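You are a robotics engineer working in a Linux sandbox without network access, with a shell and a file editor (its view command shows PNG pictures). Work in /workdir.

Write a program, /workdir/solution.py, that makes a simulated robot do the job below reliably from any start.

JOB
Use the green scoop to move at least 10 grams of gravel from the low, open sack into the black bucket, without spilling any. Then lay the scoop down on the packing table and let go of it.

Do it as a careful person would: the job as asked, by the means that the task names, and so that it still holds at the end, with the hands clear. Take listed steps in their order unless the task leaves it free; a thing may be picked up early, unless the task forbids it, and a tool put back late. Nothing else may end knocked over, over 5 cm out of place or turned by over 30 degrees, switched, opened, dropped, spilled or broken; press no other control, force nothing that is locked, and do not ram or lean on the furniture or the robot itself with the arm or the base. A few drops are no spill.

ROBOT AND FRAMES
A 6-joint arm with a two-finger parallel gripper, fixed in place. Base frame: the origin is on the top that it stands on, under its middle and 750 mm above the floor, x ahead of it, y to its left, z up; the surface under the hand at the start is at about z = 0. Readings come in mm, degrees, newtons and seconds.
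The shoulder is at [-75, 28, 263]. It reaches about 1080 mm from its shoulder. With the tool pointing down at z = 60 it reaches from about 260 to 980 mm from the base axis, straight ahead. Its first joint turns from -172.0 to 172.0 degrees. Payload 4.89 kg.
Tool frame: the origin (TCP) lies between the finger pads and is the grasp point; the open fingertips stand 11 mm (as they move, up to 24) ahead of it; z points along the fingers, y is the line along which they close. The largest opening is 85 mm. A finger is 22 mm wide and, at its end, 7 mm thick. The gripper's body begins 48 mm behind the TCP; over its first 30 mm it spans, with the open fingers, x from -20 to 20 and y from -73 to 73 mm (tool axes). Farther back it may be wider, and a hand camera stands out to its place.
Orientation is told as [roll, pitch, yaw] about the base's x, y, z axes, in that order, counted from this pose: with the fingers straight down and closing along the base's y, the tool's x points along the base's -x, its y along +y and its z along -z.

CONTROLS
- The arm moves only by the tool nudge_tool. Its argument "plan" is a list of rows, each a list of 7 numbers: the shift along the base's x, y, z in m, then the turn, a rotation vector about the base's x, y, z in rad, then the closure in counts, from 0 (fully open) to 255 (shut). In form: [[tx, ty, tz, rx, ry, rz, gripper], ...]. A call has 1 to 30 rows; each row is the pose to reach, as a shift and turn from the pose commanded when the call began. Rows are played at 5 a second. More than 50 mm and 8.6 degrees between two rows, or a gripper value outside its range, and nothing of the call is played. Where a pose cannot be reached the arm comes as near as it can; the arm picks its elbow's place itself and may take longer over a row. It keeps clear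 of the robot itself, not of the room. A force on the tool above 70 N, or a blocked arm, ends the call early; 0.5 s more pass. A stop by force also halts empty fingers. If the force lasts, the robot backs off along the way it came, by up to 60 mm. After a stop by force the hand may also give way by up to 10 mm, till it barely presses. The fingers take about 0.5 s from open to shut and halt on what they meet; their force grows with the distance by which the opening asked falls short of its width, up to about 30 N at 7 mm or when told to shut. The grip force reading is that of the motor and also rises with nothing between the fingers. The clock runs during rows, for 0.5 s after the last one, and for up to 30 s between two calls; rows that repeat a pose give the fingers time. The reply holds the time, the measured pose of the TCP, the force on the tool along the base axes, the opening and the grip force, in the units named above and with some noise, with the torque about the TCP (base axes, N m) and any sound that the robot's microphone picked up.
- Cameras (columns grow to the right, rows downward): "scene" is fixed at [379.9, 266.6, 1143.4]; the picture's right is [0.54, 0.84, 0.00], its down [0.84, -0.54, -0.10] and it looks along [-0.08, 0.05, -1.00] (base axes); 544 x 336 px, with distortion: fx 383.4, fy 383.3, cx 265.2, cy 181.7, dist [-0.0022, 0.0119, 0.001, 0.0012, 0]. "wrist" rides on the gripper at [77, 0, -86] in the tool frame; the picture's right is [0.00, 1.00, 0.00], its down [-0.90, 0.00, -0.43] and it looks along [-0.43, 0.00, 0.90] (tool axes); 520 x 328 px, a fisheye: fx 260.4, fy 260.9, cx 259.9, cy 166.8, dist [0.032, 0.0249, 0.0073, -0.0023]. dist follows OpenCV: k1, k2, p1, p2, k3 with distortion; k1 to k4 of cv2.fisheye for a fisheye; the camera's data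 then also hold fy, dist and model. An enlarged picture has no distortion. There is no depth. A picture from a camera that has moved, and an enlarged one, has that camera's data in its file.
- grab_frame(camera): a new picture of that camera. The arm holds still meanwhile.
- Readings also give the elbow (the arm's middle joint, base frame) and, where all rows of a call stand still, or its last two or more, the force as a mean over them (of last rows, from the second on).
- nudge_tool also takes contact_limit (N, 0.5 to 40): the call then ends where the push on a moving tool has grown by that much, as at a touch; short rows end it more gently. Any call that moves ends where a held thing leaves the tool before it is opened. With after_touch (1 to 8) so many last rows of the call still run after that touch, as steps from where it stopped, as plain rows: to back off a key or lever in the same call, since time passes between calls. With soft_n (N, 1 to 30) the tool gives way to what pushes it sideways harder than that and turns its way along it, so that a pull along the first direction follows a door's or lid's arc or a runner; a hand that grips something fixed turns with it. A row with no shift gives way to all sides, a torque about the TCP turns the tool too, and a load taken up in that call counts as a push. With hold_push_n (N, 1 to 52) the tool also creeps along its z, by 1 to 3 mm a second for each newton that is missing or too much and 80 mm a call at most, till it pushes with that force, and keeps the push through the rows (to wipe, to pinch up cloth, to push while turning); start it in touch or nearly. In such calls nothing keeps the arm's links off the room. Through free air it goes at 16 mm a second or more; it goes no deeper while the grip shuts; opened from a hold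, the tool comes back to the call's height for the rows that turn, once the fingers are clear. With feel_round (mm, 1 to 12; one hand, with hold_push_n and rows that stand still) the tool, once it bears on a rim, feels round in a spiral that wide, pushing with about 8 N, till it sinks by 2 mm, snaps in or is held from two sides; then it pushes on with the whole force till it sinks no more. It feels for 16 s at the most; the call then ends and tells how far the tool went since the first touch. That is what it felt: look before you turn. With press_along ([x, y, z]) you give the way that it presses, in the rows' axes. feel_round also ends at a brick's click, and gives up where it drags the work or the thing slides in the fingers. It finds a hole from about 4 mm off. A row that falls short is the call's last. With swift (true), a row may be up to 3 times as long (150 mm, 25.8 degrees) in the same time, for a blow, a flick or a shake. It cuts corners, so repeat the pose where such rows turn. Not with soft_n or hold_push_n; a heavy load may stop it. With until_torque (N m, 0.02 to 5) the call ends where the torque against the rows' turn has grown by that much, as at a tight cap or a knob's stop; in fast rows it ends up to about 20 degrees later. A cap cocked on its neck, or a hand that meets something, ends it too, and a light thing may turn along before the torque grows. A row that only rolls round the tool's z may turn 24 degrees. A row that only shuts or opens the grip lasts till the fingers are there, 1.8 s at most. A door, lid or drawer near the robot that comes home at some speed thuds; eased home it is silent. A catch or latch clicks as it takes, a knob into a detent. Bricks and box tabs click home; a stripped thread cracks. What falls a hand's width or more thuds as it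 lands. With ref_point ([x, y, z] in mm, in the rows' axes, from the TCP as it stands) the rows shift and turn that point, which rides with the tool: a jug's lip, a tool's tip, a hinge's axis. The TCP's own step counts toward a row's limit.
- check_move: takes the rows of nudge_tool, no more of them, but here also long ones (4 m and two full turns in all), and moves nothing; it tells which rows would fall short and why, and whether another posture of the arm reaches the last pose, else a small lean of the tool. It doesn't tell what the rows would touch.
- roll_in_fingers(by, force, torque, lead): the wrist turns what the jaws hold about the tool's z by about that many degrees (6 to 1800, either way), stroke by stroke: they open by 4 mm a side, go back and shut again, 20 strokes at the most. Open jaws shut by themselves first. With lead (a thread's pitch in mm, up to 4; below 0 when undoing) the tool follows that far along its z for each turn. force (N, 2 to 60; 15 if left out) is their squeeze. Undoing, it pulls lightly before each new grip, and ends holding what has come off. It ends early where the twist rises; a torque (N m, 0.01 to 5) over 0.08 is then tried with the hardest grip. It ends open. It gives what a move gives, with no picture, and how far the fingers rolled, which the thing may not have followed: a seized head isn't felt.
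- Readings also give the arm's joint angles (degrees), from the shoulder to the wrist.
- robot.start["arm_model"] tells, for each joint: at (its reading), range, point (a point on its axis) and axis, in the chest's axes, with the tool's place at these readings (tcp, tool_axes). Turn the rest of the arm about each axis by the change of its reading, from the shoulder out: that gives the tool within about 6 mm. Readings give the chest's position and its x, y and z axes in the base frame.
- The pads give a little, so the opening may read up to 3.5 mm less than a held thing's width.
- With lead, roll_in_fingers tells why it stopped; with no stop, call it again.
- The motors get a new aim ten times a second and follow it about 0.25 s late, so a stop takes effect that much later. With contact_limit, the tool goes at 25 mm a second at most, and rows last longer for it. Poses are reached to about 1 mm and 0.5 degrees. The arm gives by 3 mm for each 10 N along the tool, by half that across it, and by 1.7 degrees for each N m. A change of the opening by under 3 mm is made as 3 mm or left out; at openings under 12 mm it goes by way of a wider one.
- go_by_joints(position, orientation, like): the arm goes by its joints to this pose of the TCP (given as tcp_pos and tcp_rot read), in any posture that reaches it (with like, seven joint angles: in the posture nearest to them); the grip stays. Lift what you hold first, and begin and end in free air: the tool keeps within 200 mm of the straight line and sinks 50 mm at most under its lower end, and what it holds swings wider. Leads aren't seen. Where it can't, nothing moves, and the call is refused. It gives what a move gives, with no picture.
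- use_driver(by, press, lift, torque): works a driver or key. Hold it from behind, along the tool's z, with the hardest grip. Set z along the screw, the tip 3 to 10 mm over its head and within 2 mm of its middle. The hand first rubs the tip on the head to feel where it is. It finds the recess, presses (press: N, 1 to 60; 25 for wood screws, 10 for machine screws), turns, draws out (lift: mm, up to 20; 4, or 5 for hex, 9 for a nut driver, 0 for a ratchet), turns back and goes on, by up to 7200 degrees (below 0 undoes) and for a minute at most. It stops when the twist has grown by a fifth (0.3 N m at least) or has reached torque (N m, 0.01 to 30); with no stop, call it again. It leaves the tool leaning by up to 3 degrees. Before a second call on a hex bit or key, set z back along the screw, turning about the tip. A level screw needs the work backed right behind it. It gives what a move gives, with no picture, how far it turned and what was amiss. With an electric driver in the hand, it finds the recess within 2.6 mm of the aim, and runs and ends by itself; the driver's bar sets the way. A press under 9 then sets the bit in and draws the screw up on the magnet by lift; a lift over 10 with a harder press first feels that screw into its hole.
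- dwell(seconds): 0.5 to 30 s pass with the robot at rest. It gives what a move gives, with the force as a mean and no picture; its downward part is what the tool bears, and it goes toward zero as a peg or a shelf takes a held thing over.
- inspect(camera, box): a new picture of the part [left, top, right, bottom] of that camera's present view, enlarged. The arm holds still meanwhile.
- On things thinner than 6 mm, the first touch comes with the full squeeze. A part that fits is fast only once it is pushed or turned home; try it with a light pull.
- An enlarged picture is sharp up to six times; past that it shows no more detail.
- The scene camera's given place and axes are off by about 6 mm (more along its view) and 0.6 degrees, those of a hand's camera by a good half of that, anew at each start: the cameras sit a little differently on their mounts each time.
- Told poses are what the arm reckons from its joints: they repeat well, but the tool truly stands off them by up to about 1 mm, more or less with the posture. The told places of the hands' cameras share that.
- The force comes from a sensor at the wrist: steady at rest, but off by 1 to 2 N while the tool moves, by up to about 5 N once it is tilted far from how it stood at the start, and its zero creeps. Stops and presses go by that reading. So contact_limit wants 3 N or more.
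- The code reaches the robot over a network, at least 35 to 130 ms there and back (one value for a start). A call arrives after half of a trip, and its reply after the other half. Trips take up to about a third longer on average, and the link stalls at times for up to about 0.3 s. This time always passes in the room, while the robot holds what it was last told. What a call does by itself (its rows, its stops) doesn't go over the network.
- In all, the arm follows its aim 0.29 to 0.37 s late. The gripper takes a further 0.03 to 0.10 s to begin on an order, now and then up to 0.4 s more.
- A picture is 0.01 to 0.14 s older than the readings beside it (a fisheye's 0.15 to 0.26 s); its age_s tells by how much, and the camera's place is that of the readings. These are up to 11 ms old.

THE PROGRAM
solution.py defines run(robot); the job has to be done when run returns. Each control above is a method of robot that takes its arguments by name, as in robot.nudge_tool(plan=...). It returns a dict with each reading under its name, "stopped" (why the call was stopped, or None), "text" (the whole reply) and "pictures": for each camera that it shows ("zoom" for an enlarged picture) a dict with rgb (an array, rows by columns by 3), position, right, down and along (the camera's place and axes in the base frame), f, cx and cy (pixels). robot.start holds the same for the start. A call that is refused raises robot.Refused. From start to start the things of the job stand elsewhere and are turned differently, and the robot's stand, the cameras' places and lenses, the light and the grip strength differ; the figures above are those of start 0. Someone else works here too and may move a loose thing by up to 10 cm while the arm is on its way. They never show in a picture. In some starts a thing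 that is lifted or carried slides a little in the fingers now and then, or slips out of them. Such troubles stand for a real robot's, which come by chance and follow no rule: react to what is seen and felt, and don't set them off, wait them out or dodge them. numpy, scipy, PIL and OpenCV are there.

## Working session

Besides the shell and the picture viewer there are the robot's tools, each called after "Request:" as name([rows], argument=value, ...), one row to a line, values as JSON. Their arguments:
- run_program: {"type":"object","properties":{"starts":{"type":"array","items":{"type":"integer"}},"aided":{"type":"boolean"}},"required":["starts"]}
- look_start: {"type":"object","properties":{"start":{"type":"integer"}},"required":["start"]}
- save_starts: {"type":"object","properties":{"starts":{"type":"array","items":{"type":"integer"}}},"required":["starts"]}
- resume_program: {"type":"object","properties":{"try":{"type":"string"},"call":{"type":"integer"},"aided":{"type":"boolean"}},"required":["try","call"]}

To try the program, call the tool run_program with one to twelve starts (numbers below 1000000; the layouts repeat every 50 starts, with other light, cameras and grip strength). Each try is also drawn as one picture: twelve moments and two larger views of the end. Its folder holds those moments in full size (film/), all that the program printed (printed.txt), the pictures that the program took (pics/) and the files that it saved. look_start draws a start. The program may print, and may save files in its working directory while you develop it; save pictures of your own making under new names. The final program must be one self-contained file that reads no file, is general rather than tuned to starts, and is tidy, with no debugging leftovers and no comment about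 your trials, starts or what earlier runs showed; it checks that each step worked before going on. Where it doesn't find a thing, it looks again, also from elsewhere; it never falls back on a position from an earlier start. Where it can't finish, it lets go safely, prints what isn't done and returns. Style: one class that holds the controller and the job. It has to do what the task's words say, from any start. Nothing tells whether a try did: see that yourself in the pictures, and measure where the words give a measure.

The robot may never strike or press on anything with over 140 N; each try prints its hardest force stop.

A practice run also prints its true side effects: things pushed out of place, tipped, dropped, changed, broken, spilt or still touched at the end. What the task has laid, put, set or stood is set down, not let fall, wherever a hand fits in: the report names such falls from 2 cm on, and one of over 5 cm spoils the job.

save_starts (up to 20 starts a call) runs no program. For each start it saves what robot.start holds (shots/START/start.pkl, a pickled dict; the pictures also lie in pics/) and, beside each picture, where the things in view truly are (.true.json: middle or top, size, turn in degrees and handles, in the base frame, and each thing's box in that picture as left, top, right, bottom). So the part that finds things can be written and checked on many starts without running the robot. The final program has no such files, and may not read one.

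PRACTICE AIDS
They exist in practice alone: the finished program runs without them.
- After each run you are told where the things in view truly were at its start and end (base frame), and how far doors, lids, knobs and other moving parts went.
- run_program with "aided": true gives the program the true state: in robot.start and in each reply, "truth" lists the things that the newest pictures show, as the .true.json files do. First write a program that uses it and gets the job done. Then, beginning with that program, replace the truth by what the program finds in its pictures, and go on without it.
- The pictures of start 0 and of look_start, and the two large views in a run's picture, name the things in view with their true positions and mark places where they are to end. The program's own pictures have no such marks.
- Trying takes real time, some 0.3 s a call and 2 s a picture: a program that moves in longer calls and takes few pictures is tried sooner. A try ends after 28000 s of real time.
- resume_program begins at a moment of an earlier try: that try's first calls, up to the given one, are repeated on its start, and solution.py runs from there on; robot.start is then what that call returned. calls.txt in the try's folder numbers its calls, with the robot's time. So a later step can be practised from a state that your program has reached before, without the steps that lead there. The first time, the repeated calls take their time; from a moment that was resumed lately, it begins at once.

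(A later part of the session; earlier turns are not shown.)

```bash
cd /workdir; ls; wc -l dev/*.py; cat dev/core.py | head -520
```

```text
dev
pics
runs
shots
solution.py
start0
    51 dev/base.py
    40 dev/cam.py
    24 dev/col.py
  1034 dev/core.py
   713 dev/core_v1.py
    59 dev/dbg.py
     7 dev/emb.py
    27 dev/find1.py
    10 dev/find2.py
    36 dev/find3.py
     5 dev/full.py
   388 dev/head.py
    21 dev/inhand.py
    19 dev/mont.py
    58 dev/shape.py
    13 dev/show.py
    10 dev/t1.py
    10 dev/t2.py
    30 dev/t3.py
    16 dev/t4.py
    26 dev/t5.py
    14 dev/t6.py
    23 dev/t7.py
     9 dev/t8.py
    14 dev/x1.py
    29 dev/x2.py
    16 dev/x3.py
  2702 total
"""Scoop gravel from the open sack into the black bucket, then lay the scoop down.

Lengths are in mm and angles in degrees. A pose is the row
[x, y, z, heading, pitch, roll]: the place of the TCP and the attitude of the scoop
(or of the empty hand, whose camera side faces the heading). Pitch is nose-down.
"""
import cv2
import numpy as np
from scipy.optimize import least_squares
from scipy.spatial.transform import Rotation

# The scoop's frame: origin on the table under its middle, x towards the lip, z up.
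# Bowl sections: x, half width and height of the rim, half width and height of the floor.
BOWL = np.array([[-11, 28, 42, 20, 21], [-6, 33, 42, 25, 7], [5, 38, 42, 30, 1],
                 [25, 42, 41, 31, 0], [55, 42, 40, 31, 0], [80, 42, 37, 31, 0],
                 [100, 41, 30, 31, 0], [114, 40, 22, 30, 0], [127, 36, 7, 30, 3]], float)
NECK = [(-10, 20), (-28, 13)]
HANDLE = [(-20, 13), (-111, 16), (-119, 14), (-125, 8), (-127, 0)]
HANDLE_HEIGHTS = (35, 42)
GRIP_POINT = np.array([-46.0, 0.0, 34.0])
LIP = np.array([126.0, 0.0, 2.0])
HANDLE_OPENINGS = (24.0, 42.0)

# Under load the scoop turns in the fingers until, at this lean, its handle rests on the palm.
SEATED_LEAN = 57.0
GRIP_LEANS = (25, 18, 10, 0)

BUCKET_HEIGHT, BUCKET_RADIUS = 210.0, 107.0
GRAVEL_LEVEL_GUESS = 120.0
STONE_GRAMS, STONE_AREA = 1.5, 45.0
WANTED_GRAMS, AIMED_GRAMS = 10.0, 22.0

# The lip's way while pouring: distance past the bucket's middle, height, pitch.
# The last stones leave the bowl only well past the vertical.
POUR_PATH = [(30, 290, 0), (20, 240, 25), (0, 180, 60), (-15, 165, 90), (-25, 172, 110), (-30, 185, 128)]

OPEN, HALF_OPEN, SHUT = 0, 70, 255
LOOK_HEIGHT = 380.0
CARRY_HEIGHT = 310.0

# Speeds: mm and degrees per row.
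FAST, STEADY, GENTLE, CREEP = (44, 7.5), (30, 6), (18, 4), (5, 2.5)

HAND_DOWN = np.diag([1.0, -1.0, -1.0])
UP = np.array([0.0, 0.0, 1.0])
# Spheres (tool frame x, y, z, radius) that cover the gripper, its camera and the last link.
HAND_SPHERES = np.array([[0, 37, 4, 14], [0, -37, 4, 14], [0, 42, -28, 19], [0, -42, -28, 19],
                         [0, 50, -62, 21], [0, -50, -62, 21], [0, 0, -80, 40], [0, 0, -120, 42],
                         [0, 0, -160, 42], [0, 0, -200, 44], [0, 0, -242, 50], [0, 0, -270, 45],
                         [77, 0, -88, 28], [48, 0, -100, 20]], float)


# ---------------------------------------------------------------------------- geometry

def attitude(angles):
    """Rotation matrices for [heading, pitch, roll]; the pitch may go past the vertical."""
    return Rotation.from_euler("ZXY", np.asarray(angles, float)[..., [0, 2, 1]], degrees=True).as_matrix()


def direction(heading):
    return np.array([np.cos(np.radians(heading)), np.sin(np.radians(heading)), 0.0])


def bearing(vector):
    return np.degrees(np.arctan2(vector[..., 1], vector[..., 0]))


def wrapped(angle):
    return (angle + 180.0) % 360.0 - 180.0


def between(poses, count):
    """A path with more poses filled in."""
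    return np.vstack([np.linspace(a, b, count) for a, b in zip(poses, poses[1:])])


def raised(pose, height):
    """The same pose at another height."""
    return np.r_[pose[:2], height, pose[3:]]


def tool_pose(reading):
    turn = Rotation.from_euler("xyz", reading["tcp_rot"], degrees=True).as_matrix()
    return np.array(reading["tcp_pos"], float), turn @ np.diag([-1.0, 1.0, -1.0])


def level_grid(centre, half, step, height):
    """A square grid of points in a level plane; rows run along x, columns along y."""
    span = np.arange(-half, half + step / 2, step)
    x, y = np.meshgrid(centre[0] + span, centre[1] + span, indexing="ij")
    return np.stack([x, y, np.full_like(x, height)], -1)


def scoop_parts():
    """The scoop as convex point sets: two walls, floor with back, neck and handle."""
    side = np.array([[[x, rim_y, rim_z], [x, floor_y, floor_z],
                      [x, 0.75 * rim_y + 0.25 * floor_y, 0.3 * rim_z + 0.7 * floor_z]]
                     for x, rim_y, rim_z, floor_y, floor_z in BOWL])
    mirror = np.array([1.0, -1.0, 1.0])
    wall = side.reshape(-1, 3)
    halves = [np.vstack([side[:, 1], side[:4].reshape(-1, 3)])]
    halves += [np.array([[x, y, z] for x, y in outline for z in HANDLE_HEIGHTS], float)
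               for outline in (NECK, HANDLE)]
    return [wall, wall * mirror] + [np.vstack([half, half * mirror]) for half in halves]


SCOOP_PARTS = scoop_parts()
SCOOP_POINTS = np.vstack(SCOOP_PARTS)


# ---------------------------------------------------------------------------- cameras

def camera_axes(picture):
    u, _, vt = np.linalg.svd(np.array([picture["right"], picture["down"], picture["along"]], float))
    return u @ vt


def lens(picture):
    focal = np.array([picture["f"], picture.get("fy", picture["f"])], float)
    middle = np.array([picture["cx"], picture["cy"]], float)
    return focal, middle, np.array(picture.get("dist", np.zeros(5)), float)


def fisheye_gain(angle, k):
    return np.polyval([k[3], k[2], k[1], k[0], 1.0], angle * angle)


def project(picture, points):
    """Pixels of base-frame points; those far outside the view get a negative pixel."""
    focal, middle, k = lens(picture)
    x, y, z = np.moveaxis((points - picture["position"]) @ camera_axes(picture).T, -1, 0)
    off_axis = np.maximum(np.hypot(x, y), 1e-9)
    angle = np.arctan2(off_axis, z)
    if picture.get("model") == "fisheye":
        scale = angle * fisheye_gain(angle, k) / off_axis
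        flat, limit = np.stack([x * scale, y * scale], -1), 1.4
    else:
        x, y = x / np.maximum(z, 1.0), y / np.maximum(z, 1.0)
        r2 = x * x + y * y
        gain = np.polyval([k[4], k[1], k[0], 1.0], r2)
        flat, limit = np.stack([x * gain + 2 * k[2] * x * y + k[3] * (r2 + 2 * x * x),
                                y * gain + 2 * k[3] * x * y + k[2] * (r2 + 2 * y * y)], -1), 1.1
    return np.where((angle < limit)[..., None], flat * focal + middle, -10.0)


def sight_lines(picture, pixels):
    """Unit directions, in the camera's own axes, of an array of pixels."""
    focal, middle, k = lens(picture)
    flat = (np.asarray(pixels, float) - middle) / focal
    if picture.get("model") == "fisheye":
        radius = np.maximum(np.linalg.norm(flat, axis=1), 1e-9)
        angle = radius
        for _ in range(10):
            angle = radius / fisheye_gain(angle, k)
        return np.c_[flat * (np.sin(angle) / radius)[:, None], np.cos(angle)]
    lines = np.c_[cv2.undistortPoints(flat[:, None], np.eye(3), k)[:, 0], np.ones(len(flat))]
    return lines / np.linalg.norm(lines, axis=1, keepdims=True)


def rectify(picture, grid):
    """The picture as it lies on a grid of points, and which of the points are in view."""
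    pixels = project(picture, grid).astype(np.float32)
    seen = ((pixels > 1) & (pixels < np.array(picture["rgb"].shape[1::-1]) - 2)).all(-1)
    if "hidden" in picture:
        seen &= cv2.remap(picture["hidden"], pixels, None, cv2.INTER_NEAREST) == 0
    flat = cv2.remap(picture["rgb"].astype(np.float32), pixels, None, cv2.INTER_LINEAR,
                     borderMode=cv2.BORDER_REPLICATE)
    return flat, seen


def blur(image, sigma):
    return cv2.GaussianBlur(image.astype(np.float32), (0, 0), sigma)


def white_level(picture):
    return np.percentile(picture["rgb"].mean(2), 90)


def peak(score):
    return np.unravel_index(np.argmax(score), score.shape)


# ---------------------------------------------------------------------------- finding things

def green_tint(rgb):
    """Greenness, by a measure that a warm or cool colour cast leaves alone."""
    return np.log(rgb + 8) @ [-1, 2, -1]


def green_mask(picture):
    rgb = blur(picture["rgb"], 0.7)
    tint = green_tint(rgb)
    mask = (tint > 0.22) & (tint < 0.75) & (rgb @ [-1, 2, -1] > 13) & (rgb[..., 1] > 0.9 * rgb[..., 2])
    return cv2.morphologyEx(mask.astype(np.uint8), cv2.MORPH_CLOSE, np.ones((3, 3), np.uint8))


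def green_blobs(picture, least_width=1):
    brush = cv2.getStructuringElement(cv2.MORPH_ELLIPSE, (least_width, least_width))
    mask = cv2.morphologyEx(green_mask(picture), cv2.MORPH_OPEN, brush)
    contours, _ = cv2.findContours(mask, cv2.RETR_EXTERNAL, cv2.CHAIN_APPROX_NONE)
    return sorted((c for c in contours if cv2.contourArea(c) > 120), key=cv2.contourArea, reverse=True)


def edge_lines(picture, contour):
    """Sight lines along a blob's edge, leaving out where the picture's border cuts it."""
    edge = contour[:, 0].astype(float)
    inside = ((edge > 1) & (edge < np.array(picture["rgb"].shape[1::-1]) - 2)).all(1)
    tangent = np.roll(edge, -3, 0) - np.roll(edge, 3, 0)
    tangent /= np.linalg.norm(tangent, axis=1, keepdims=True) + 1e-9
    edge = (edge + 0.5 * np.c_[-tangent[:, 1], tangent[:, 0]])[inside]
    return sight_lines(picture, edge[::max(1, len(edge) // 220)])


def outline_gaps(lines, turn, shift):
    """Signed angles (rad) from sight lines to the outline of a scoop posed in camera axes."""
    flat = lines[:, :2] / lines[:, 2:]
    gaps = []
    for part in SCOOP_PARTS:
        points = part @ turn.T + shift
        points = points[:, :2] / np.maximum(points[:, 2:], 5.0)
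        hull = points[cv2.convexHull(points.astype(np.float32), returnPoints=False)[:, 0]]
        sides = np.roll(hull, -1, 0) - hull
        normals = np.c_[sides[:, 1], -sides[:, 0]] / (np.linalg.norm(sides, axis=1, keepdims=True) + 1e-12)
        gaps.append((flat @ normals.T - (hull * normals).sum(1)).max(1))
    return np.min(gaps, 0) * lines[:, 2] ** 1.5


def fit_outline(residuals, guess):
    """A robust fit that narrows from coarse to fine; residuals are in pixels."""
    for scale in (12.0, 3.0, 1.0):
        guess = least_squares(residuals, guess, loss="cauchy", f_scale=scale, max_nfev=20).x
    return guess


def scoop_silhouette(picture, turn, origin):
    mask = np.zeros(picture["rgb"].shape[:2], np.uint8)
    for part in SCOOP_PARTS:
        pixels = project(picture, part @ turn.T + origin)
        cv2.fillConvexPoly(mask, cv2.convexHull(np.round(pixels).astype(np.int32)), 1)
    return mask


def find_lying_scoop(picture):
    """The best match of a scoop that lies flat on the table: ([x, y, heading], overlap)."""
    axes, eye = camera_axes(picture), picture["position"]
    best = (None, 0.0)
    for contour in green_blobs(picture)[:4]:
        rays = sight_lines(picture, contour[:, 0]) @ axes
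        if rays[:, 2].max() > -0.2:
            continue
        foot = (eye + rays * ((25.0 - eye[2]) / rays[:, 2:]))[:, :2].astype(np.float32)
        moments = cv2.moments(foot)
        if not 4000 < moments["m00"] < 30000:
            continue
        middle = np.array([moments["m10"], moments["m01"]]) / moments["m00"]
        long_way = np.degrees(0.5 * np.arctan2(2 * moments["mu11"], moments["mu20"] - moments["mu02"]))
        blob = cv2.drawContours(np.zeros(picture["rgb"].shape[:2], np.uint8), [contour], 0, 1, -1)
        if np.percentile(picture["rgb"][blob > 0, 1], 60) < 0.55 * white_level(picture):
            continue
        lines = edge_lines(picture, contour)

        def residuals(place):
            origin = np.array([place[0], place[1], 0.0])
            return picture["f"] * outline_gaps(lines, axes @ attitude([place[2], 0, 0]), axes @ (origin - eye))

        for heading in (long_way, long_way + 180):
            place = fit_outline(residuals, np.r_[middle - 25 * direction(heading)[:2], heading])
            model = scoop_silhouette(picture, attitude([place[2], 0, 0]), np.r_[place[:2], 0])
            overlap = (model & blob).sum() / (model | blob).sum()
            if overlap > best[1]:
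                best = (place, overlap)
    return best


def bucket_scores(picture, grid, step):
    """For each grid point, how well a dark disc with the bucket's rim fits around it."""
    image, seen = rectify(picture, grid)
    grey = image.mean(2)
    seen = cv2.erode(seen.astype(np.uint8), np.ones((5, 5), np.uint8))
    slope_x, slope_y = np.gradient(np.log(blur(grey, 2 / step) + 6), step)
    weight = seen / (np.hypot(slope_x, slope_y) + 0.02)
    x, y, _ = np.moveaxis(level_grid((0, 0), 120, step, 0.0), -1, 0)
    radius = np.hypot(x, y) + 1e-3
    ring = np.exp(-((radius - BUCKET_RADIUS) / 5) ** 2)
    ring /= ring.sum()
    disc = (radius < 92) / (radius < 92).sum()

    def spread(values, kernel):
        return cv2.filter2D(values.astype(np.float32), -1, kernel, borderType=cv2.BORDER_CONSTANT)

    least_rim, least_disc = (0.4, 0.08) if "hidden" in picture else (1.0, 0.3)
    rim = spread(slope_x * weight, ring * x / radius) + spread(slope_y * weight, ring * y / radius)
    dark = spread(np.clip((0.30 - grey / white_level(picture)) / 0.12, 0, 1) * seen, disc)
    return rim / np.maximum(spread(seen, ring), least_rim) * dark / np.maximum(spread(seen, disc), least_disc)


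def graininess(picture, grid, step):
    """Strong, greyish, stone-sized texture without a direction; about 0.12 on bare gravel."""
    image, seen = rectify(picture, grid)
    grey = image.mean(2)
    detail = blur(grey, 1.5 / step) - blur(grey, 6 / step)
    slope_x, slope_y = np.gradient(detail)
    xx, yy, xy = (blur(v, 12 / step) for v in (slope_x ** 2, slope_y ** 2, slope_x * slope_y))
    roundness = 1 - np.hypot(xx - yy, 2 * xy) / (xx + yy + 1e-6)
    contrast = blur(np.minimum(np.abs(detail) / (blur(grey, 15 / step) + 25), 0.2), 8 / step)
    colour = blur(np.ptp(image, axis=2), 8 / step) / (blur(grey, 8 / step) + 25)
    return seen * contrast * np.clip(roundness / 0.6, 0, 1) * np.clip((0.4 - colour) / 0.15, 0, 1)


def gravel_candidates(picture):
    """Places that may be the sack's mouth, as (score, point)."""
    grid = level_grid((100, 0), 900, 3, GRAVEL_LEVEL_GUESS)
    score = cv2.blur(graininess(picture, grid, 3), (57, 57))
    image, seen = rectify(picture, grid)
    found = []
    while score.max() > 0.065:
        best = peak(score)
        distance = np.linalg.norm(grid - grid[best], axis=2)
        grey = image[(distance < 65) & seen].mean(1)
        skew = np.mean((grey - grey.mean()) ** 3) / grey.std() ** 3
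        # Crumpled foil is as busy as gravel, but mostly dark with a few bright glints.
        found.append((score[best] * (0.5 if skew > 0.95 else 1.0), grid[best]))
        score[distance < 220] = 0
    return found


def surface_height(pictures, centre):
    """Height of the textured surface at a point, from two views: (height, agreement)."""
    def agreement(height):
        patch = level_grid(centre, 50, 1.25, height)
        a, b = (rectify(picture, patch)[0].mean(2) for picture in pictures)
        a, b = a - blur(a, 6), b - blur(b, 6)
        return (a * b).sum() / (np.sqrt((a * a).sum() * (b * b).sum()) + 1e-6)

    heights = np.arange(20.0, 220.0, 1.5)
    scores = [agreement(height) for height in heights]
    return heights[np.argmax(scores)], max(scores)


def measure_mouth(pictures, guess, base):
    """The sack's mouth from two close views, or None if it is not there."""
    level, agreement = surface_height(pictures, guess)
    if agreement < 0.25 or not 50 < level < 200:
        return None
    step = 2.0
    grid = level_grid(guess, 300, step, level + 6)
    grain = np.max([graininess(picture, grid, step) for picture in pictures], 0)
    mask = (grain > 0.55 * np.percentile(grain[125:176, 125:176], 75)).astype(np.uint8)
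    mask = cv2.morphologyEx(mask, cv2.MORPH_OPEN, cv2.getStructuringElement(cv2.MORPH_ELLIPSE, (35, 35)))
    contours, _ = cv2.findContours(mask, cv2.RETR_EXTERNAL, cv2.CHAIN_APPROX_NONE)
    if not contours:
        return None
    edge = max(contours, key=cv2.contourArea)[:, 0]
    moments = cv2.moments(grid[edge[:, 1], edge[:, 0], :2].astype(np.float32))
    spread, ways = np.linalg.eigh(np.array([[moments["mu20"], moments["mu11"]],
                                            [moments["mu11"], moments["mu02"]]]) / moments["m00"])
    half_depth, half_length = 2 * np.sqrt(spread)
    if half_depth < 70 or half_length < 110:
        return None
    centre = np.array([moments["m10"], moments["m01"]]) / moments["m00"]
    back = ways[:, 0] * np.sign(ways[:, 0] @ (centre - base[:2]))
    return {"centre": np.r_[centre, surface_height(pictures, centre)[0]], "back": bearing(back),
            "half": np.array([half_depth, half_length])}


def grams_in_bowl(picture, turn, origin):
    """The gravel seen on the floor of a scoop in this pose; a heap counts for less than it is."""
    step = 0.5
    floor = level_grid((66, 0), 50, step, 7.0)[:, 40:-40]
    image, seen = rectify({key: picture[key] for key in picture if key != "hidden"}, floor @ turn.T + origin)
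    tint = green_tint(blur(image, 1))
    stony = (tint < min(0.19, 0.55 * np.percentile(tint, 90))) & seen
    stony = cv2.morphologyEx(stony.astype(np.uint8), cv2.MORPH_OPEN, np.ones((4, 4), np.uint8))
    return STONE_GRAMS * stony.sum() * step ** 2 / STONE_AREA


def grams_in_bucket(picture, bucket):
    """The gravel seen on the bucket's dark bottom, counted stone by stone."""
    grid = level_grid(bucket, 95, 0.5, 8.0)
    image, seen = rectify(picture, grid)
    grey = np.log(blur(image.mean(2), 2) + 6)
    ground = cv2.morphologyEx(grey, cv2.MORPH_OPEN, cv2.getStructuringElement(cv2.MORPH_ELLIPSE, (31, 31)))
    glint = blur(grey - ground, 3)
    tops = (glint == cv2.dilate(glint, np.ones((15, 15), np.uint8))) & (glint > 0.2)
    return STONE_GRAMS * (tops & seen & (np.linalg.norm(grid[..., :2] - bucket[:2], axis=2) < 92)).sum()


# ---------------------------------------------------------------------------- the job

class GravelJob:
    """The arm's controller and the steps of the job."""

    def __init__(self, robot):
        self.robot = robot
        self.reading = robot.start
        self.position, self.rotation = tool_pose(robot.start)
        self.closure = OPEN
        self.read_arm_model()
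        wrist = robot.start["pictures"]["wrist"]
        self.camera_turn = camera_axes(wrist) @ self.rotation
        self.camera_place = self.rotation.T @ (wrist["position"] - self.position)
        self.grip_point = None      # the TCP in the scoop's frame, while the scoop is held
        self.lean = 0.0             # how far the hand leans back from the held scoop's upright
        self.held_fit = self.fit_bias = None
        self.scoop = self.bucket = self.sack = None
        self.load = 0.0             # grams seen in the scoop
        self.delivered = 0.0        # grams seen in the bucket
        self.laid_down = False

    # ------------------------------------------------------------------ arm model

    def read_arm_model(self):
        model = self.robot.start["arm_model"]
        points = np.array(model["point"], float) + self.robot.start["chest position"]
        axes = np.array(model["axis"], float)
        self.base = points[0]
        side = axes[1]
        forward = np.cross(side, UP)
        in_plane = (points - self.base) @ np.array([forward, UP]).T
        self.upper_arm = np.linalg.norm(in_plane[3] - in_plane[1])
        self.forearm = np.linalg.norm(in_plane[4] - in_plane[3])
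        self.wrist_link = abs((points[6] - points[5]) @ axes[5])
        self.side_offset = (points[6] - self.base) @ side
        tcp = np.array(model["tcp"], float) + self.robot.start["chest position"]
        self.hand_length = (tcp - points[5]) @ axes[6]
        self.joint_range = np.delete(np.array(model["range"], float), 2, axis=0)

    def solve_arm(self, poses):
        """Joint angles (elbow up, wrist down) and spheres that cover the arm, for each pose."""
        poses = np.atleast_2d(poses)
        tool = self.tool_axes(poses)
        along = tool[:, :, 2]
        wrist = poses[:, :3] - self.hand_length * along
        reach = np.maximum(np.linalg.norm((wrist - self.base)[:, :2], axis=1), self.side_offset)
        swing = np.radians(bearing(wrist - self.base)) - np.arcsin(self.side_offset / reach)
        forward = np.c_[np.cos(swing), np.sin(swing), np.zeros(len(swing))]
        side = np.cross(UP, forward)
        link = np.cross(along, side)
        link /= np.linalg.norm(link, axis=1, keepdims=True)
        knee = wrist - self.wrist_link * link
        out, height = ((knee - self.base) * forward).sum(1), knee[:, 2] - self.base[2]
        cosine = (out ** 2 + height ** 2 - self.upper_arm ** 2 - self.forearm ** 2) / (2 * self.upper_arm * self.forearm)
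        bend = np.arccos(np.clip(cosine, -1, 1))
        lift = np.arctan2(out, height) - np.arctan2(self.forearm * np.sin(bend), self.upper_arm + self.forearm * np.cos(bend))
        joints = np.degrees(np.c_[
            swing, lift, bend,
            (lift + bend + np.pi - np.arctan2((link * forward).sum(1), link[:, 2])) % (2 * np.pi) - np.pi / 2,
            np.arccos((along * side).sum(1)),
            np.arctan2((tool[:, :, 1] * link).sum(1), -(tool[:, :, 0] * link).sum(1))])
        elbow = self.base + self.upper_arm * (np.sin(lift)[:, None] * forward + np.cos(lift)[:, None] * UP)
        forearm_end = knee - self.side_offset * side
        links = [wrist - d * link for d in (50, 100, 135)] + [knee - d * side for d in (50, 90, 130, 165)]
        links += [forearm_end + share * (elbow - forearm_end) for share in (0.15, 0.3, 0.5)]
        centres = np.concatenate([poses[:, None, :3] + HAND_SPHERES[:, :3] @ tool.transpose(0, 2, 1),
                                  np.stack(links, 1)], 1)
        return joints, centres, np.r_[HAND_SPHERES[:, 3], np.full(len(links), 47.0)]

    def bucket_gap(self, points):
        """Distance from the bucket, taken as solid and with its bail hanging at any side."""
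        radius = np.linalg.norm(points[..., :2] - self.bucket[:2], axis=-1)
        z = points[..., 2]
        body = np.hypot(np.maximum(radius - 82 - 0.1 * z, 0), np.maximum(z - BUCKET_HEIGHT, 0))
        rim = np.hypot(np.maximum(radius - BUCKET_RADIUS - 15, 0), np.maximum(np.abs(z - 191) - 20, 0))
        return np.minimum(body, rim)

    def in_sack_frame(self, points):
        """Points relative to the middle of the gravel, x towards the wall behind the sack."""
        return (points - self.sack["centre"]) @ attitude([self.sack["back"], 0, 0])

    def sack_gap(self, points, skirt):
        """Distance from the sack, which bulges by the skirt beyond its mouth."""
        local = self.in_sack_frame(points)
        beyond = np.concatenate([np.abs(local[..., :2]) - self.sack["half"] - skirt, local[..., 2:] - 20], -1)
        return np.linalg.norm(np.maximum(beyond, 0), axis=-1)

    def clearance(self, poses):
        """The least room that the arm has in these poses; very low if a joint can't follow."""
        joints, centres, radii = self.solve_arm(poses)
        spare = np.minimum(joints - self.joint_range[:, 0], self.joint_range[:, 1] - joints).min(0)
        jumps = np.abs(np.diff(joints, axis=0)) > 90
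        if (spare < [3, 3, 8, 3, 12, 2]).any() or joints[:, 4].min() < 15 or jumps.any():
            return -1000.0
        wall = 50 - self.in_sack_frame(centres)[..., 0]
        return (np.minimum.reduce([self.bucket_gap(centres), self.sack_gap(centres, 30), wall]) - radii).min()

    def scoop_clearance(self, poses):
        """The least room between the held scoop and the bucket or the sack in these poses."""
        if self.grip_point is None:
            return np.inf
        poses = np.atleast_2d(poses)
        points = poses[:, None, :3] + (SCOOP_POINTS - self.grip_point) @ attitude(poses[:, 3:]).transpose(0, 2, 1)
        return min(self.bucket_gap(points).min(), self.sack_gap(points, 60).min())

    # ------------------------------------------------------------------ moving

    def tool_axes(self, poses):
        return attitude(poses[..., 3:] - [0, self.lean, 0]) @ HAND_DOWN

    def unwound(self, pose):
        """The pose with its heading counted the way the wrist has to wind to get there."""
        joints = self.solve_arm(pose)[0][0]
        pose = np.array(pose, float)
        pose[3] += 360 * np.round((joints[0] + 180 - joints[5] - pose[3]) / 360)
        return pose

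    def pose(self):
        heading, roll, pitch = Rotation.from_matrix(self.rotation @ HAND_DOWN).as_euler("ZXY", degrees=True)
        return self.unwound(np.r_[self.position, heading, pitch + self.lean, roll])

    def lip_pose(self, lip, heading, pitch, roll=0.0):
        """The pose that puts the held scoop's lip at this point."""
        return np.r_[lip + attitude([heading, pitch, roll]) @ (self.grip_point - LIP), heading, pitch, roll]

    def scoop_height(self):
        """How far the underside of the held scoop's middle is above the table."""
        return (self.position - attitude(self.pose()[3:]) @ self.grip_point)[2]

    def scoop_in_view(self):
        """The held scoop's axes and origin in the base frame, as the wrist camera has them."""
        turn = self.rotation @ HAND_DOWN @ attitude(self.held_fit[3:])
```

```bash
cd /workdir; sed -n 520,1040p dev/core.py
```

```text
        turn = self.rotation @ HAND_DOWN @ attitude(self.held_fit[3:])
        return turn, self.position - turn @ self.held_fit[:3]

    def rows(self, poses):
        turns = Rotation.from_matrix(self.tool_axes(poses) @ self.rotation.T).as_rotvec()
        return np.c_[(poses[:, :3] - self.position) / 1000, turns, np.full(len(poses), self.closure)].tolist()

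    def play(self, poses, **options):
        """One call of the arm. Returns why it ended early, or None."""
        self.reading = self.robot.nudge_tool(plan=self.rows(poses), **options)
        trouble = self.reading["stopped"] or ("out of reach" if "out of reach" in self.reading["text"] else None)
        if trouble:
            self.position, self.rotation = tool_pose(self.reading)
        else:
            self.position, self.rotation = poses[-1, :3], self.tool_axes(poses[-1])
        if self.grip_point is not None and not self.holding():
            self.grip_point, self.lean, self.load = None, 0.0, 0.0
            raise RuntimeError("the scoop has left the fingers")
        return trouble

    def follow(self, waypoints, speed, **options):
        """Go through the waypoints, easing in and out. Returns why it ended early, or None."""
        path = np.array([self.pose()] + [self.unwound(pose) for pose in waypoints])
        steps = np.diff(path, axis=0)
        cost = np.maximum(np.linalg.norm(steps[:, :3], axis=1) / speed[0],
                          (np.hypot(steps[:, 3], steps[:, 4]) + np.abs(steps[:, 5])) / speed[1])
        clock = np.r_[0, np.cumsum(cost + 1e-6)]
        calls = int(np.ceil(clock[-1] / 26))
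        count = int(np.ceil(clock[-1] / calls)) + 2
        pace = np.minimum(np.minimum(np.arange(1, count + 1), np.arange(count, 0, -1)), 3)
        shares = np.r_[np.cumsum(pace) / pace.sum(), 1.0]
        for call in range(calls):
            times = (call + shares) * clock[-1] / calls
            trouble = self.play(np.array([np.interp(times, clock, column) for column in path.T]).T, **options)
            if trouble:
                return trouble
        return None

    def move(self, waypoints, speed):
        trouble = self.follow(waypoints, speed)
        if trouble:
            raise RuntimeError(f"a move ended early ({trouble})")

    def crossing(self, start, goal):
        """A straight way between two high poses, bent round the base and the wrist's limit."""
        start, goal = self.unwound(start), self.unwound(goal)
        way = np.linspace(start, goal, 16)
        offset = way[:, :2] - self.base[:2]
        radius = np.linalg.norm(offset, axis=1)
        least = min(radius[0], radius[-1], 380.0)
        way[:, :2] = self.base[:2] + offset * np.maximum(1, least / radius)[:, None]
        joints = self.solve_arm(way)[0]
        twist = joints[:, 5] + 360 * np.round((joints[:, 0] + 180 - way[:, 3] - joints[:, 5]) / 360)
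        way[1:-1, 3] += (twist - np.clip(twist, -168, 168))[1:-1]
        return way

    def travel(self, goal, height, speed):
        """Rise to a safe height, cross over and come down on the goal."""
        here = self.pose()
        way = self.crossing(raised(here, max(here[2], height)), raised(goal, max(goal[2], height)))
        self.move([*way, goal], speed)

    def way_down(self, pose):
        """The room on, and the poses of, a way down to a low pose, wide of the bucket's rim."""
        away = np.r_[direction(bearing(pose[:3] - self.bucket)), 0, 0, 0]
        best = None
        for berth in (0, 20, 40):
            way = np.array([raised(pose, pose[2] + 275) + berth * away, raised(pose, pose[2] + 130) + berth * away,
                            raised(pose, pose[2] + 60) + 0.6 * berth * away, raised(pose, pose[2] + 25), pose])
            room = min(self.clearance(between(way, 5)), self.scoop_clearance(between(way[:3], 8)))
            if best is None or min(room, 25) > min(best[0], 25) + 2:
                best = (room, way)
        return best

    def rise(self):
        """Lift the hand, and what it holds, above everything on the table."""
        here = self.pose()
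        if here[2] < 150:
            self.move(self.way_down(here)[1][-2::-1], STEADY)
        here = self.pose()
        hanging = 0.0 if self.grip_point is None else -(attitude(here[3:]) @ (LIP - self.grip_point))[2]
        if here[2] - hanging < CARRY_HEIGHT - 45:
            self.move([raised(here, CARRY_HEIGHT - 40 + hanging)], GENTLE)

    def reachable(self, poses):
        """Whether the robot, which also keeps clear of itself, can follow these poses."""
        return "short" not in self.robot.check_move(plan=self.rows(np.array(poses)))["text"]

    def set_fingers(self, closure):
        self.closure = closure
        self.play(np.tile(self.pose(), (4, 1)))

    def holding(self):
        return HANDLE_OPENINGS[0] < self.reading["opening"] < HANDLE_OPENINGS[1]

    # ------------------------------------------------------------------ looking

    def look(self, camera):
        """A new picture; with the scoop in hand, what it and the fingers hide is marked."""
        picture = dict(self.robot.grab_frame(camera=camera)["pictures"][camera])
        if camera == "wrist" and self.grip_point is not None:
            hidden = cv2.dilate(scoop_silhouette(picture, *self.scoop_in_view()), np.ones((15, 15), np.uint8))
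            fingertips = project(picture, self.position + self.rotation @ [11, 0, 24])
            hidden[int(fingertips[1]):] = 1
            picture["hidden"] = hidden
        return picture

    def view_pose(self, target, height, angles, pixel_angles=(0, -8)):
        """The pose at this height and attitude that shows the target so far right and down."""
        tool = self.tool_axes(np.r_[0, 0, 0, angles])
        sight = tool @ self.camera_turn.T @ np.r_[np.tan(np.radians(pixel_angles)), 1]
        offset = tool @ self.camera_place
        eye = target + sight * (height + offset[2] - target[2]) / sight[2]
        return np.r_[eye - offset, angles]

    def find_bucket(self, picture, least_score=0.4):
        """Update the bucket's place from the picture; False if it doesn't show it."""
        centre, half = ((100, 0), 900) if self.bucket is None else (self.bucket, 300)
        grid = level_grid(centre, half, 3, BUCKET_HEIGHT - 2)
        score = bucket_scores(picture, grid, 3)
        self.last_score = score.max()
        if score.max() >= least_score:
            self.bucket = grid[peak(score)]
        return score.max() >= least_score

    def find_scoop(self, picture, least_overlap):
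        """Update the lying scoop's place from the picture; False if it doesn't show it."""
        place, overlap = find_lying_scoop(picture)
        if overlap >= least_overlap:
            self.scoop = place
        return overlap >= least_overlap

    def inspect_sack(self, guess):
        """Measure the sack's mouth from two places in front of it."""
        heading = bearing(self.base - guess)
        pose = self.view_pose(guess, LOOK_HEIGHT - 20, [heading, 10, 0])
        pictures = []
        for shift in (-40, 40):
            self.travel(pose + np.r_[shift * direction(heading + 90), 0, 0, 0], LOOK_HEIGHT - 20, FAST)
            pictures.append(self.look("wrist"))
            self.find_bucket(pictures[-1])
        return measure_mouth(pictures, guess, self.base)

    def lookouts(self):
        """Where to look from: here first, then from places on an arc round the base."""
        yield
        first = bearing(self.position - self.base)
        for swing in (45, -45, 90, -90, 0):
            azimuth = np.clip(first + swing, -60, 130)
            place = self.base + 400 * direction(azimuth)
            self.travel(np.r_[place[:2], 450, azimuth + 180, 0, 0], 450, FAST)
            yield

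    def survey(self):
        """Find the sack and the bucket."""
        tried = []
        for _ in self.lookouts():
            pictures = [self.look("scene"), self.look("wrist")]
            self.find_bucket(pictures[0]) or self.find_bucket(pictures[1])
            found = [candidate for picture in pictures for candidate in gravel_candidates(picture)]
            for _, guess in sorted(found, key=lambda candidate: -candidate[0]):
                near_bucket = self.bucket is not None and np.linalg.norm(guess - self.bucket) < 650
                if self.sack is None and near_bucket and all(np.linalg.norm(guess - t) > 40 for t in tried):
                    tried.append(guess)
                    self.sack = self.inspect_sack(guess)
            if self.sack is not None:
                return
        raise RuntimeError("the sack or the bucket was not found")

    def search_scoop(self):
        """Find the scoop and stop where the wrist camera shows it well."""
        for _ in self.lookouts():
            for camera in ("scene", "wrist"):
                if self.find_scoop(self.look(camera), 0.55):
                    middle = np.r_[self.scoop[:2], 20]
                    self.travel(self.view_pose(middle, LOOK_HEIGHT - 50, [bearing(self.base - middle), -20, 0]),
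                                LOOK_HEIGHT - 50, FAST)
                    picture = self.look("wrist")
                    if self.find_scoop(picture, 0.7):
                        self.find_bucket(picture) or self.find_bucket(self.look("scene"))
                        return
        raise RuntimeError("the scoop was not found lying on the table")

    # ------------------------------------------------------------------ taking the scoop

    def plan_grip(self):
        """The way down to the handle, with the hand leaning back so that it sees the bowl."""
        heading = self.scoop[2]
        place = np.r_[self.scoop[:2], 0] + attitude([heading, 0, 0]) @ GRIP_POINT
        plans = []
        for lean in GRIP_LEANS:
            for skew in (0, -4, 4, -8, 8):
                room, way = self.way_down(np.r_[place, heading + skew, -lean, 0])
                plans.append((min(room, 20) + 0.3 * lean - abs(skew), room, way))
        for _, room, way in sorted(plans, key=lambda plan: -plan[0]):
            if room > -5 and self.reachable([*self.crossing(self.pose(), way[0]), *way]):
                return way
        raise RuntimeError("the scoop's handle is out of reach")

    def approach_handle(self):
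        """Come down to the handle, looking again on the way; False if the scoop is not there."""
        way = self.plan_grip()
        self.closure = HALF_OPEN
        self.travel(way[1], CARRY_HEIGHT, FAST)
        for stage in (2, 3, 4):
            before = self.scoop
            if not self.find_scoop(self.look("wrist"), 0.7):
                return False
            shift, turn = self.scoop[:2] - before[:2], wrapped(self.scoop[2] - before[2])
            if np.linalg.norm(shift) > 12 or abs(turn) > 5:
                return False
            way[:, :2] += shift + GRIP_POINT[0] * (direction(self.scoop[2]) - direction(before[2]))[:2]
            if self.follow([way[stage]], GENTLE, **({"contact_limit": 12} if stage > 2 else {})):
                return False
        return True

    def fit_held_scoop(self, picture, guess):
        """How the scoop sits in the hand, as [grip point, yaw, lean, roll], and how well that fits."""
        blobs = green_blobs(picture, least_width=9)
        if not blobs:
            return guess, 0.0
        lines = edge_lines(picture, blobs[0])

        def gaps(fit):
            turn = self.camera_turn @ HAND_DOWN @ attitude(fit[3:])
            return picture["f"] * outline_gaps(lines, turn, -self.camera_turn @ self.camera_place - turn @ fit[:3])

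        likely = np.r_[GRIP_POINT, 0, guess[4], 0]
        fit = fit_outline(lambda fit: np.r_[gaps(fit), (fit - likely) / [20, 3, 10, 2, 20, 2]], guess)
        return fit, np.mean(np.abs(gaps(fit)) < 2)

    def close_on_handle(self):
        """Grip, and note the view of the scoop while it still lies flat; False if it sits badly."""
        self.set_fingers(SHUT)
        planned = np.r_[GRIP_POINT, 0, -self.pose()[4], 0]
        self.held_fit, quality = self.fit_held_scoop(self.look("wrist"), planned)
        self.fit_bias = self.held_fit - planned
        if not self.holding() or quality < 0.4 or (np.abs(self.fit_bias) > [14, 8, 12, 6, 6, 8]).any():
            return False
        self.grip_point, self.lean, self.laid_down = GRIP_POINT, planned[4], False
        return True

    def let_go(self):
        """Open the fingers and lift the hand clear."""
        self.grip_point, self.lean = None, 0.0
        self.set_fingers(HALF_OPEN)
        self.rise()

    def track_scoop(self):
        """Look how the scoop sits in the fingers now. Returns the picture and how far its lip slid."""
        picture = self.look("wrist")
        fit, quality = self.fit_held_scoop(picture, self.held_fit)
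        x, _, z, _, lean, _ = fit - self.fit_bias
        grip_point = np.array([x, 0.0, z])
        slid = np.linalg.norm(attitude([0, lean, 0]) @ (LIP - grip_point)
                              - attitude([0, self.lean, 0]) @ (LIP - self.grip_point))
        self.quality = quality
        if quality > 0.35:
            self.held_fit = fit
            if slid > 5:
                self.grip_point, self.lean = grip_point, lean
        return picture, slid

    def take_scoop(self):
        for _ in range(5):
            self.search_scoop()
            if self.approach_handle() and self.close_on_handle():
                way = self.way_down(self.pose())[1]
                self.move(way[-2:-4:-1], GENTLE)
                self.move(way[1::-1], STEADY)
                self.track_scoop()
                return
            self.let_go()
        raise RuntimeError("the scoop could not be gripped")

    # ------------------------------------------------------------------ digging

    def over_gravel(self, heading, ahead, height, pitch):
        """The pose with the lip so far past the middle of the gravel and so high above it."""
        return self.lip_pose(self.sack["centre"] + ahead * direction(heading) + height * UP, heading, pitch)

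    def dig_stroke(self, heading, depth):
        """Poses above the gravel, plunged in along the bowl's floor, and with the handle seated."""
        pitch = np.clip(self.lean + 15, 25, 42)
        run_in = 1 / np.tan(np.radians(pitch))
        above = self.over_gravel(heading, 20 - (depth + 12) * run_in, 12, pitch)
        plunged = self.over_gravel(heading, 20, -depth, pitch)
        seated = plunged + np.r_[18 * direction(heading) + 5 * UP, 0, min(self.lean - SEATED_LEAN, 0), 0]
        return np.array([raised(above, above[2] + 50), above, plunged, seated])

    def dig_heading(self):
        """Dig along the mouth, away from the base, turned so that the hand keeps off the wall."""
        back = self.sack["back"]
        side = np.sign((self.sack["centre"] - self.base) @ direction(back + 90))

        def merit(turn):
            heading = back + side * turn
            poses = [*self.dig_stroke(heading, 45), self.over_gravel(heading, 40, 150, self.lean - SEATED_LEAN - 12)]
            return min(self.clearance(between(poses, 4)), 15) - 0.3 * abs(turn - 65)

        return back + side * max(range(50, 90, 5), key=merit)

    def gravel_in_place(self, picture):
        """Whether the picture shows gravel where the sack's mouth is taken to be."""
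        grid = level_grid(self.sack["centre"], 170, 2.0, self.sack["centre"][2])
        inside = np.linalg.norm(self.in_sack_frame(grid)[..., :2] / self.sack["half"], axis=2) < 0.8
        seen = cv2.erode(rectify(picture, grid)[1].astype(np.uint8), np.ones((7, 7), np.uint8)) > 0
        grain = graininess(picture, grid, 2.0)[inside & seen]
        self.last_gravel = (grain.size, np.mean(grain > 0.045), np.median(grain))
        return grain.size > 300 and np.mean(grain > 0.045) > 0.7

    def dig(self, heading, depth):
        """One stroke: plunge in, turn the hand until the handle is seated, and lift the load out."""
        self.move(self.dig_stroke(heading, depth)[:1], GENTLE)
        self.track_scoop()
        _, above, plunged, seated = self.dig_stroke(heading, depth)
        self.move([above], GENTLE)
        if self.follow([plunged], CREEP, contact_limit=25):
            seated[:3] += self.position - plunged[:3]
        self.follow([seated], CREEP, contact_limit=20)
        for height, pitch in ((5, 32), (55, 20)):
            self.track_scoop()
            self.follow([self.over_gravel(heading, 40, height, pitch)], CREEP, contact_limit=20)
        self.track_scoop()

    def fill_scoop(self):
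        """Dig until the scoop holds enough; False if the sack is no longer where it was."""
        heading = self.dig_heading()
        side = np.sign(wrapped(heading - self.sack["back"]))
        self.travel(self.view_pose(self.sack["centre"], CARRY_HEIGHT + 20, [heading, 0, 0], (side * 30, -3)),
                    CARRY_HEIGHT, STEADY)
        picture = self.track_scoop()[0]
        if not self.gravel_in_place(picture):
            return False
        self.find_bucket(picture)
        heading = self.dig_heading()
        self.travel(self.over_gravel(heading, 20, 165, 0), CARRY_HEIGHT, STEADY)
        for depth in (42, 48, 54, 58, 58):
            self.dig(heading, depth)
            # Nose up above the sack, so that whatever lies loose on the edges falls here.
            self.move([self.over_gravel(heading, 35, 150, -12), self.over_gravel(heading, 20, 165, 0)], GENTLE)
            self.load = grams_in_bowl(self.track_scoop()[0], *self.scoop_in_view())
            if self.load >= AIMED_GRAMS and self.lean > SEATED_LEAN - 17:
                return True
        if self.load < 2 * STONE_GRAMS:
            raise RuntimeError("no gravel could be dug up")
        return True

    # ------------------------------------------------------------------ pouring

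    def pour_poses(self, heading, roll):
        """The pouring path; the roll, which sets in as the scoop tips, spares the wrist's last joint."""
        return np.array([self.lip_pose(np.r_[self.bucket[:2], height] + ahead * direction(heading),
                                       heading, pitch, roll * np.clip(pitch / 60 - 1, 0, 1))
                         for ahead, height, pitch in POUR_PATH])

    def plan_pour(self):
        """The heading and roll at which the arm can tip the scoop out, with the least turn from here."""
        start = self.pose()[3]
        plans = [(heading, roll) for heading in start + np.arange(-180, 180, 6) for roll in (0, 12, -12, 22, -22)]
        plans.sort(key=lambda plan: abs(self.unwound(self.pour_poses(*plan)[0])[3] - start) + 2 * abs(plan[1]))
        for heading, roll in plans:
            if all(self.clearance(between(self.pour_poses(heading + swing, roll), 4) + [0, 0, 0, 0, more, 0]) > 15
                   for swing, more in ((0, 0), (-6, 4), (6, 4))):
                return heading, roll
        raise RuntimeError("the arm cannot tip the scoop over the bucket")

    def hover_over_bucket(self):
        """Bring the load over the bucket as it stands now; returns the heading and roll to pour at."""
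        for _ in range(5):
            heading, roll = self.plan_pour()
            level = self.pour_poses(heading, roll)[0]
            self.travel(level, CARRY_HEIGHT, GENTLE)
            self.track_scoop()
            self.move([self.lip_pose(np.r_[self.bucket[:2], 250] + 20 * direction(heading), heading, 28)], GENTLE)
            expected = self.bucket
            found = self.find_bucket(self.track_scoop()[0], 0.3)
            if found and np.linalg.norm(self.bucket - expected) < 30:
                return heading, roll
            self.move([level], GENTLE)
            if not found:
                self.travel(self.over_gravel(self.dig_heading(), 20, 165, 0), CARRY_HEIGHT, GENTLE)
                self.find_bucket(self.look("scene")) or self.find_bucket(self.look("wrist"), 0.25)
        raise RuntimeError("the bucket was not found below the scoop")

    def pour(self):
        """Tip the scoop with its lip inside the bucket, until it is seen to be empty."""
        heading, roll = self.hover_over_bucket()
        for _ in range(3):
            self.move(self.pour_poses(heading, roll)[1:3], GENTLE)
            self.track_scoop()
            poses = self.pour_poses(heading, roll)
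            self.move(poses[3:], GENTLE)
            self.play(np.array([raised(poses[-1], poses[-1, 2] + lift) for lift in [0, 0, 14, 14] * 2 + [0] * 3]))
            self.move(poses[-2::-1], STEADY)
            self.load = grams_in_bowl(self.track_scoop()[0], *self.scoop_in_view())
            if self.load < 0.5 * STONE_GRAMS:
                return heading
        raise RuntimeError("the scoop could not be emptied")

    def check_bucket(self, heading):
        """Look into the bucket past the side of the scoop, and count what lies in it."""
        bottom = np.r_[self.bucket[:2], 8.0]
        views = [self.view_pose(bottom, LOOK_HEIGHT, [heading, self.lean - 25, roll], (np.sign(roll) * 35, -5))
                 for roll in (35, -35)]
        self.travel(max(views, key=lambda view: self.clearance(between([self.pose(), view], 6))), CARRY_HEIGHT, STEADY)
        picture = self.look("wrist")
        corners = project(picture, level_grid(bottom, 100, 100, 8.0)).reshape(-1, 2)
        size = np.array(picture["rgb"].shape[1::-1])
        box = np.r_[np.maximum(corners.min(0), 0), np.minimum(corners.max(0), size)].astype(int).tolist()
        self.delivered = grams_in_bucket(self.zoom("wrist", box), self.bucket)

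    def zoom(self, camera, box):
        return self.robot.inspect(camera=camera, box=box)["pictures"]["zoom"]

    # ------------------------------------------------------------------ laying the scoop down

    def lowering_arc(self, place, hand_pitch, pitches):
        """Poses that keep the lip on the table and draw it back while the scoop turns flat in the fingers."""
        heading = place[2]
        lip = np.r_[place[:2], 0] + attitude([heading, 0, 0]) @ LIP
        arc = np.array([self.lip_pose(lip + 0.008 * pitch ** 2 * direction(heading), heading, pitch) for pitch in pitches])
        arc[:, 4] = hand_pitch + self.lean
        return arc

    def resting_places(self):
        """Where the scoop lay, then places between there and the sack, in case the bucket has come near."""
        yield self.scoop
        inward = bearing(self.sack["centre"][:2] - self.scoop[:2])
        for distance in (30, 60, 100, 150):
            for swing in (0, 30, -30, 75, -75):
                for turn in (0, 25, -25):
                    yield self.scoop + np.r_[distance * direction(inward + swing)[:2], turn]

    def plan_rest(self):
        """A place for the scoop, the hand's pitch there, and the way down to where the lip touches."""
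        plans = []
        for rank, place in enumerate(self.resting_places()):
            for lean in GRIP_LEANS:
                pitch = self.lean - lean
                if pitch < -1 and lean > 0:
                    continue
                pitch = max(pitch, 4)
                arc = self.lowering_arc(place, pitch - self.lean, np.linspace(pitch, 0, 5))
                room, way = self.way_down(raised(arc[0], arc[0, 2] + 5))
                flat = np.r_[arc[-1, :4], 0, 0]
                room = min(room, self.clearance(arc), self.scoop_clearance([arc[0], flat]) + 5)
                plans.append((min(room, 15) + 0.3 * lean - 0.2 * rank, room, place, way))
            if max(plan[1] for plan in plans) >= 15:
                break
        for _, room, place, way in sorted(plans, key=lambda plan: -plan[0]):
            if room > -5 and self.reachable([*self.crossing(self.pose(), way[0]), *way]):
                return place, way
        raise RuntimeError("there is no free place for the scoop")

    def lay_down(self):
        """Set the lip on the table, let the scoop turn flat, let go, and see that it lies there."""
        self.track_scoop()
        place, way = self.plan_rest()
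        self.travel(way[1], way[0, 2], STEADY)
        self.move(way[2:3], GENTLE)
        hand_pitch = way[0, 4] - self.lean
        self.track_scoop()
        for least in (12, 0, 0):
            pitch = self.pose()[4]
            if least == 0 and abs(pitch) < 4 and abs(self.scoop_height()) < 5:
                break
            arc = self.lowering_arc(place, hand_pitch, np.linspace(max(pitch, 0), np.clip(pitch, 0, least), 5))
            self.follow(arc, CREEP, contact_limit=12)
            self.track_scoop()
        if self.scoop_height() > 18:
            raise RuntimeError("the scoop did not come to rest on the table")
        self.scoop = place
        self.let_go()
        if not self.find_scoop(self.look("wrist"), 0.7):
            self.search_scoop()
        self.laid_down = True

    # ------------------------------------------------------------------ the whole job

    def work(self):
        """Do whatever is still to be done."""
        for _ in range(4):
            if self.delivered >= WANTED_GRAMS + 2 * STONE_GRAMS:
                break
            if self.sack is None:
                self.survey()
            if self.grip_point is None:
                self.take_scoop()
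            if self.load > 0.5 * STONE_GRAMS or self.fill_scoop():
                self.check_bucket(self.pour())
            else:
                self.lay_down()
                self.sack = None
        if not self.laid_down:
            if self.grip_point is None:
                self.take_scoop()
            self.lay_down()

    def run(self):
        for _ in range(4):
            try:
                self.rise()
                self.work()
                break
            except (RuntimeError, self.robot.Refused) as trouble:
                print(f"Trouble: {trouble}.")
        if self.delivered < WANTED_GRAMS:
            print("Not done: less than 10 g of gravel was seen in the bucket.")
        if not self.laid_down:
            print("Not done: the scoop was not seen lying on the table.")


def run(robot):
    GravelJob(robot).run()
```

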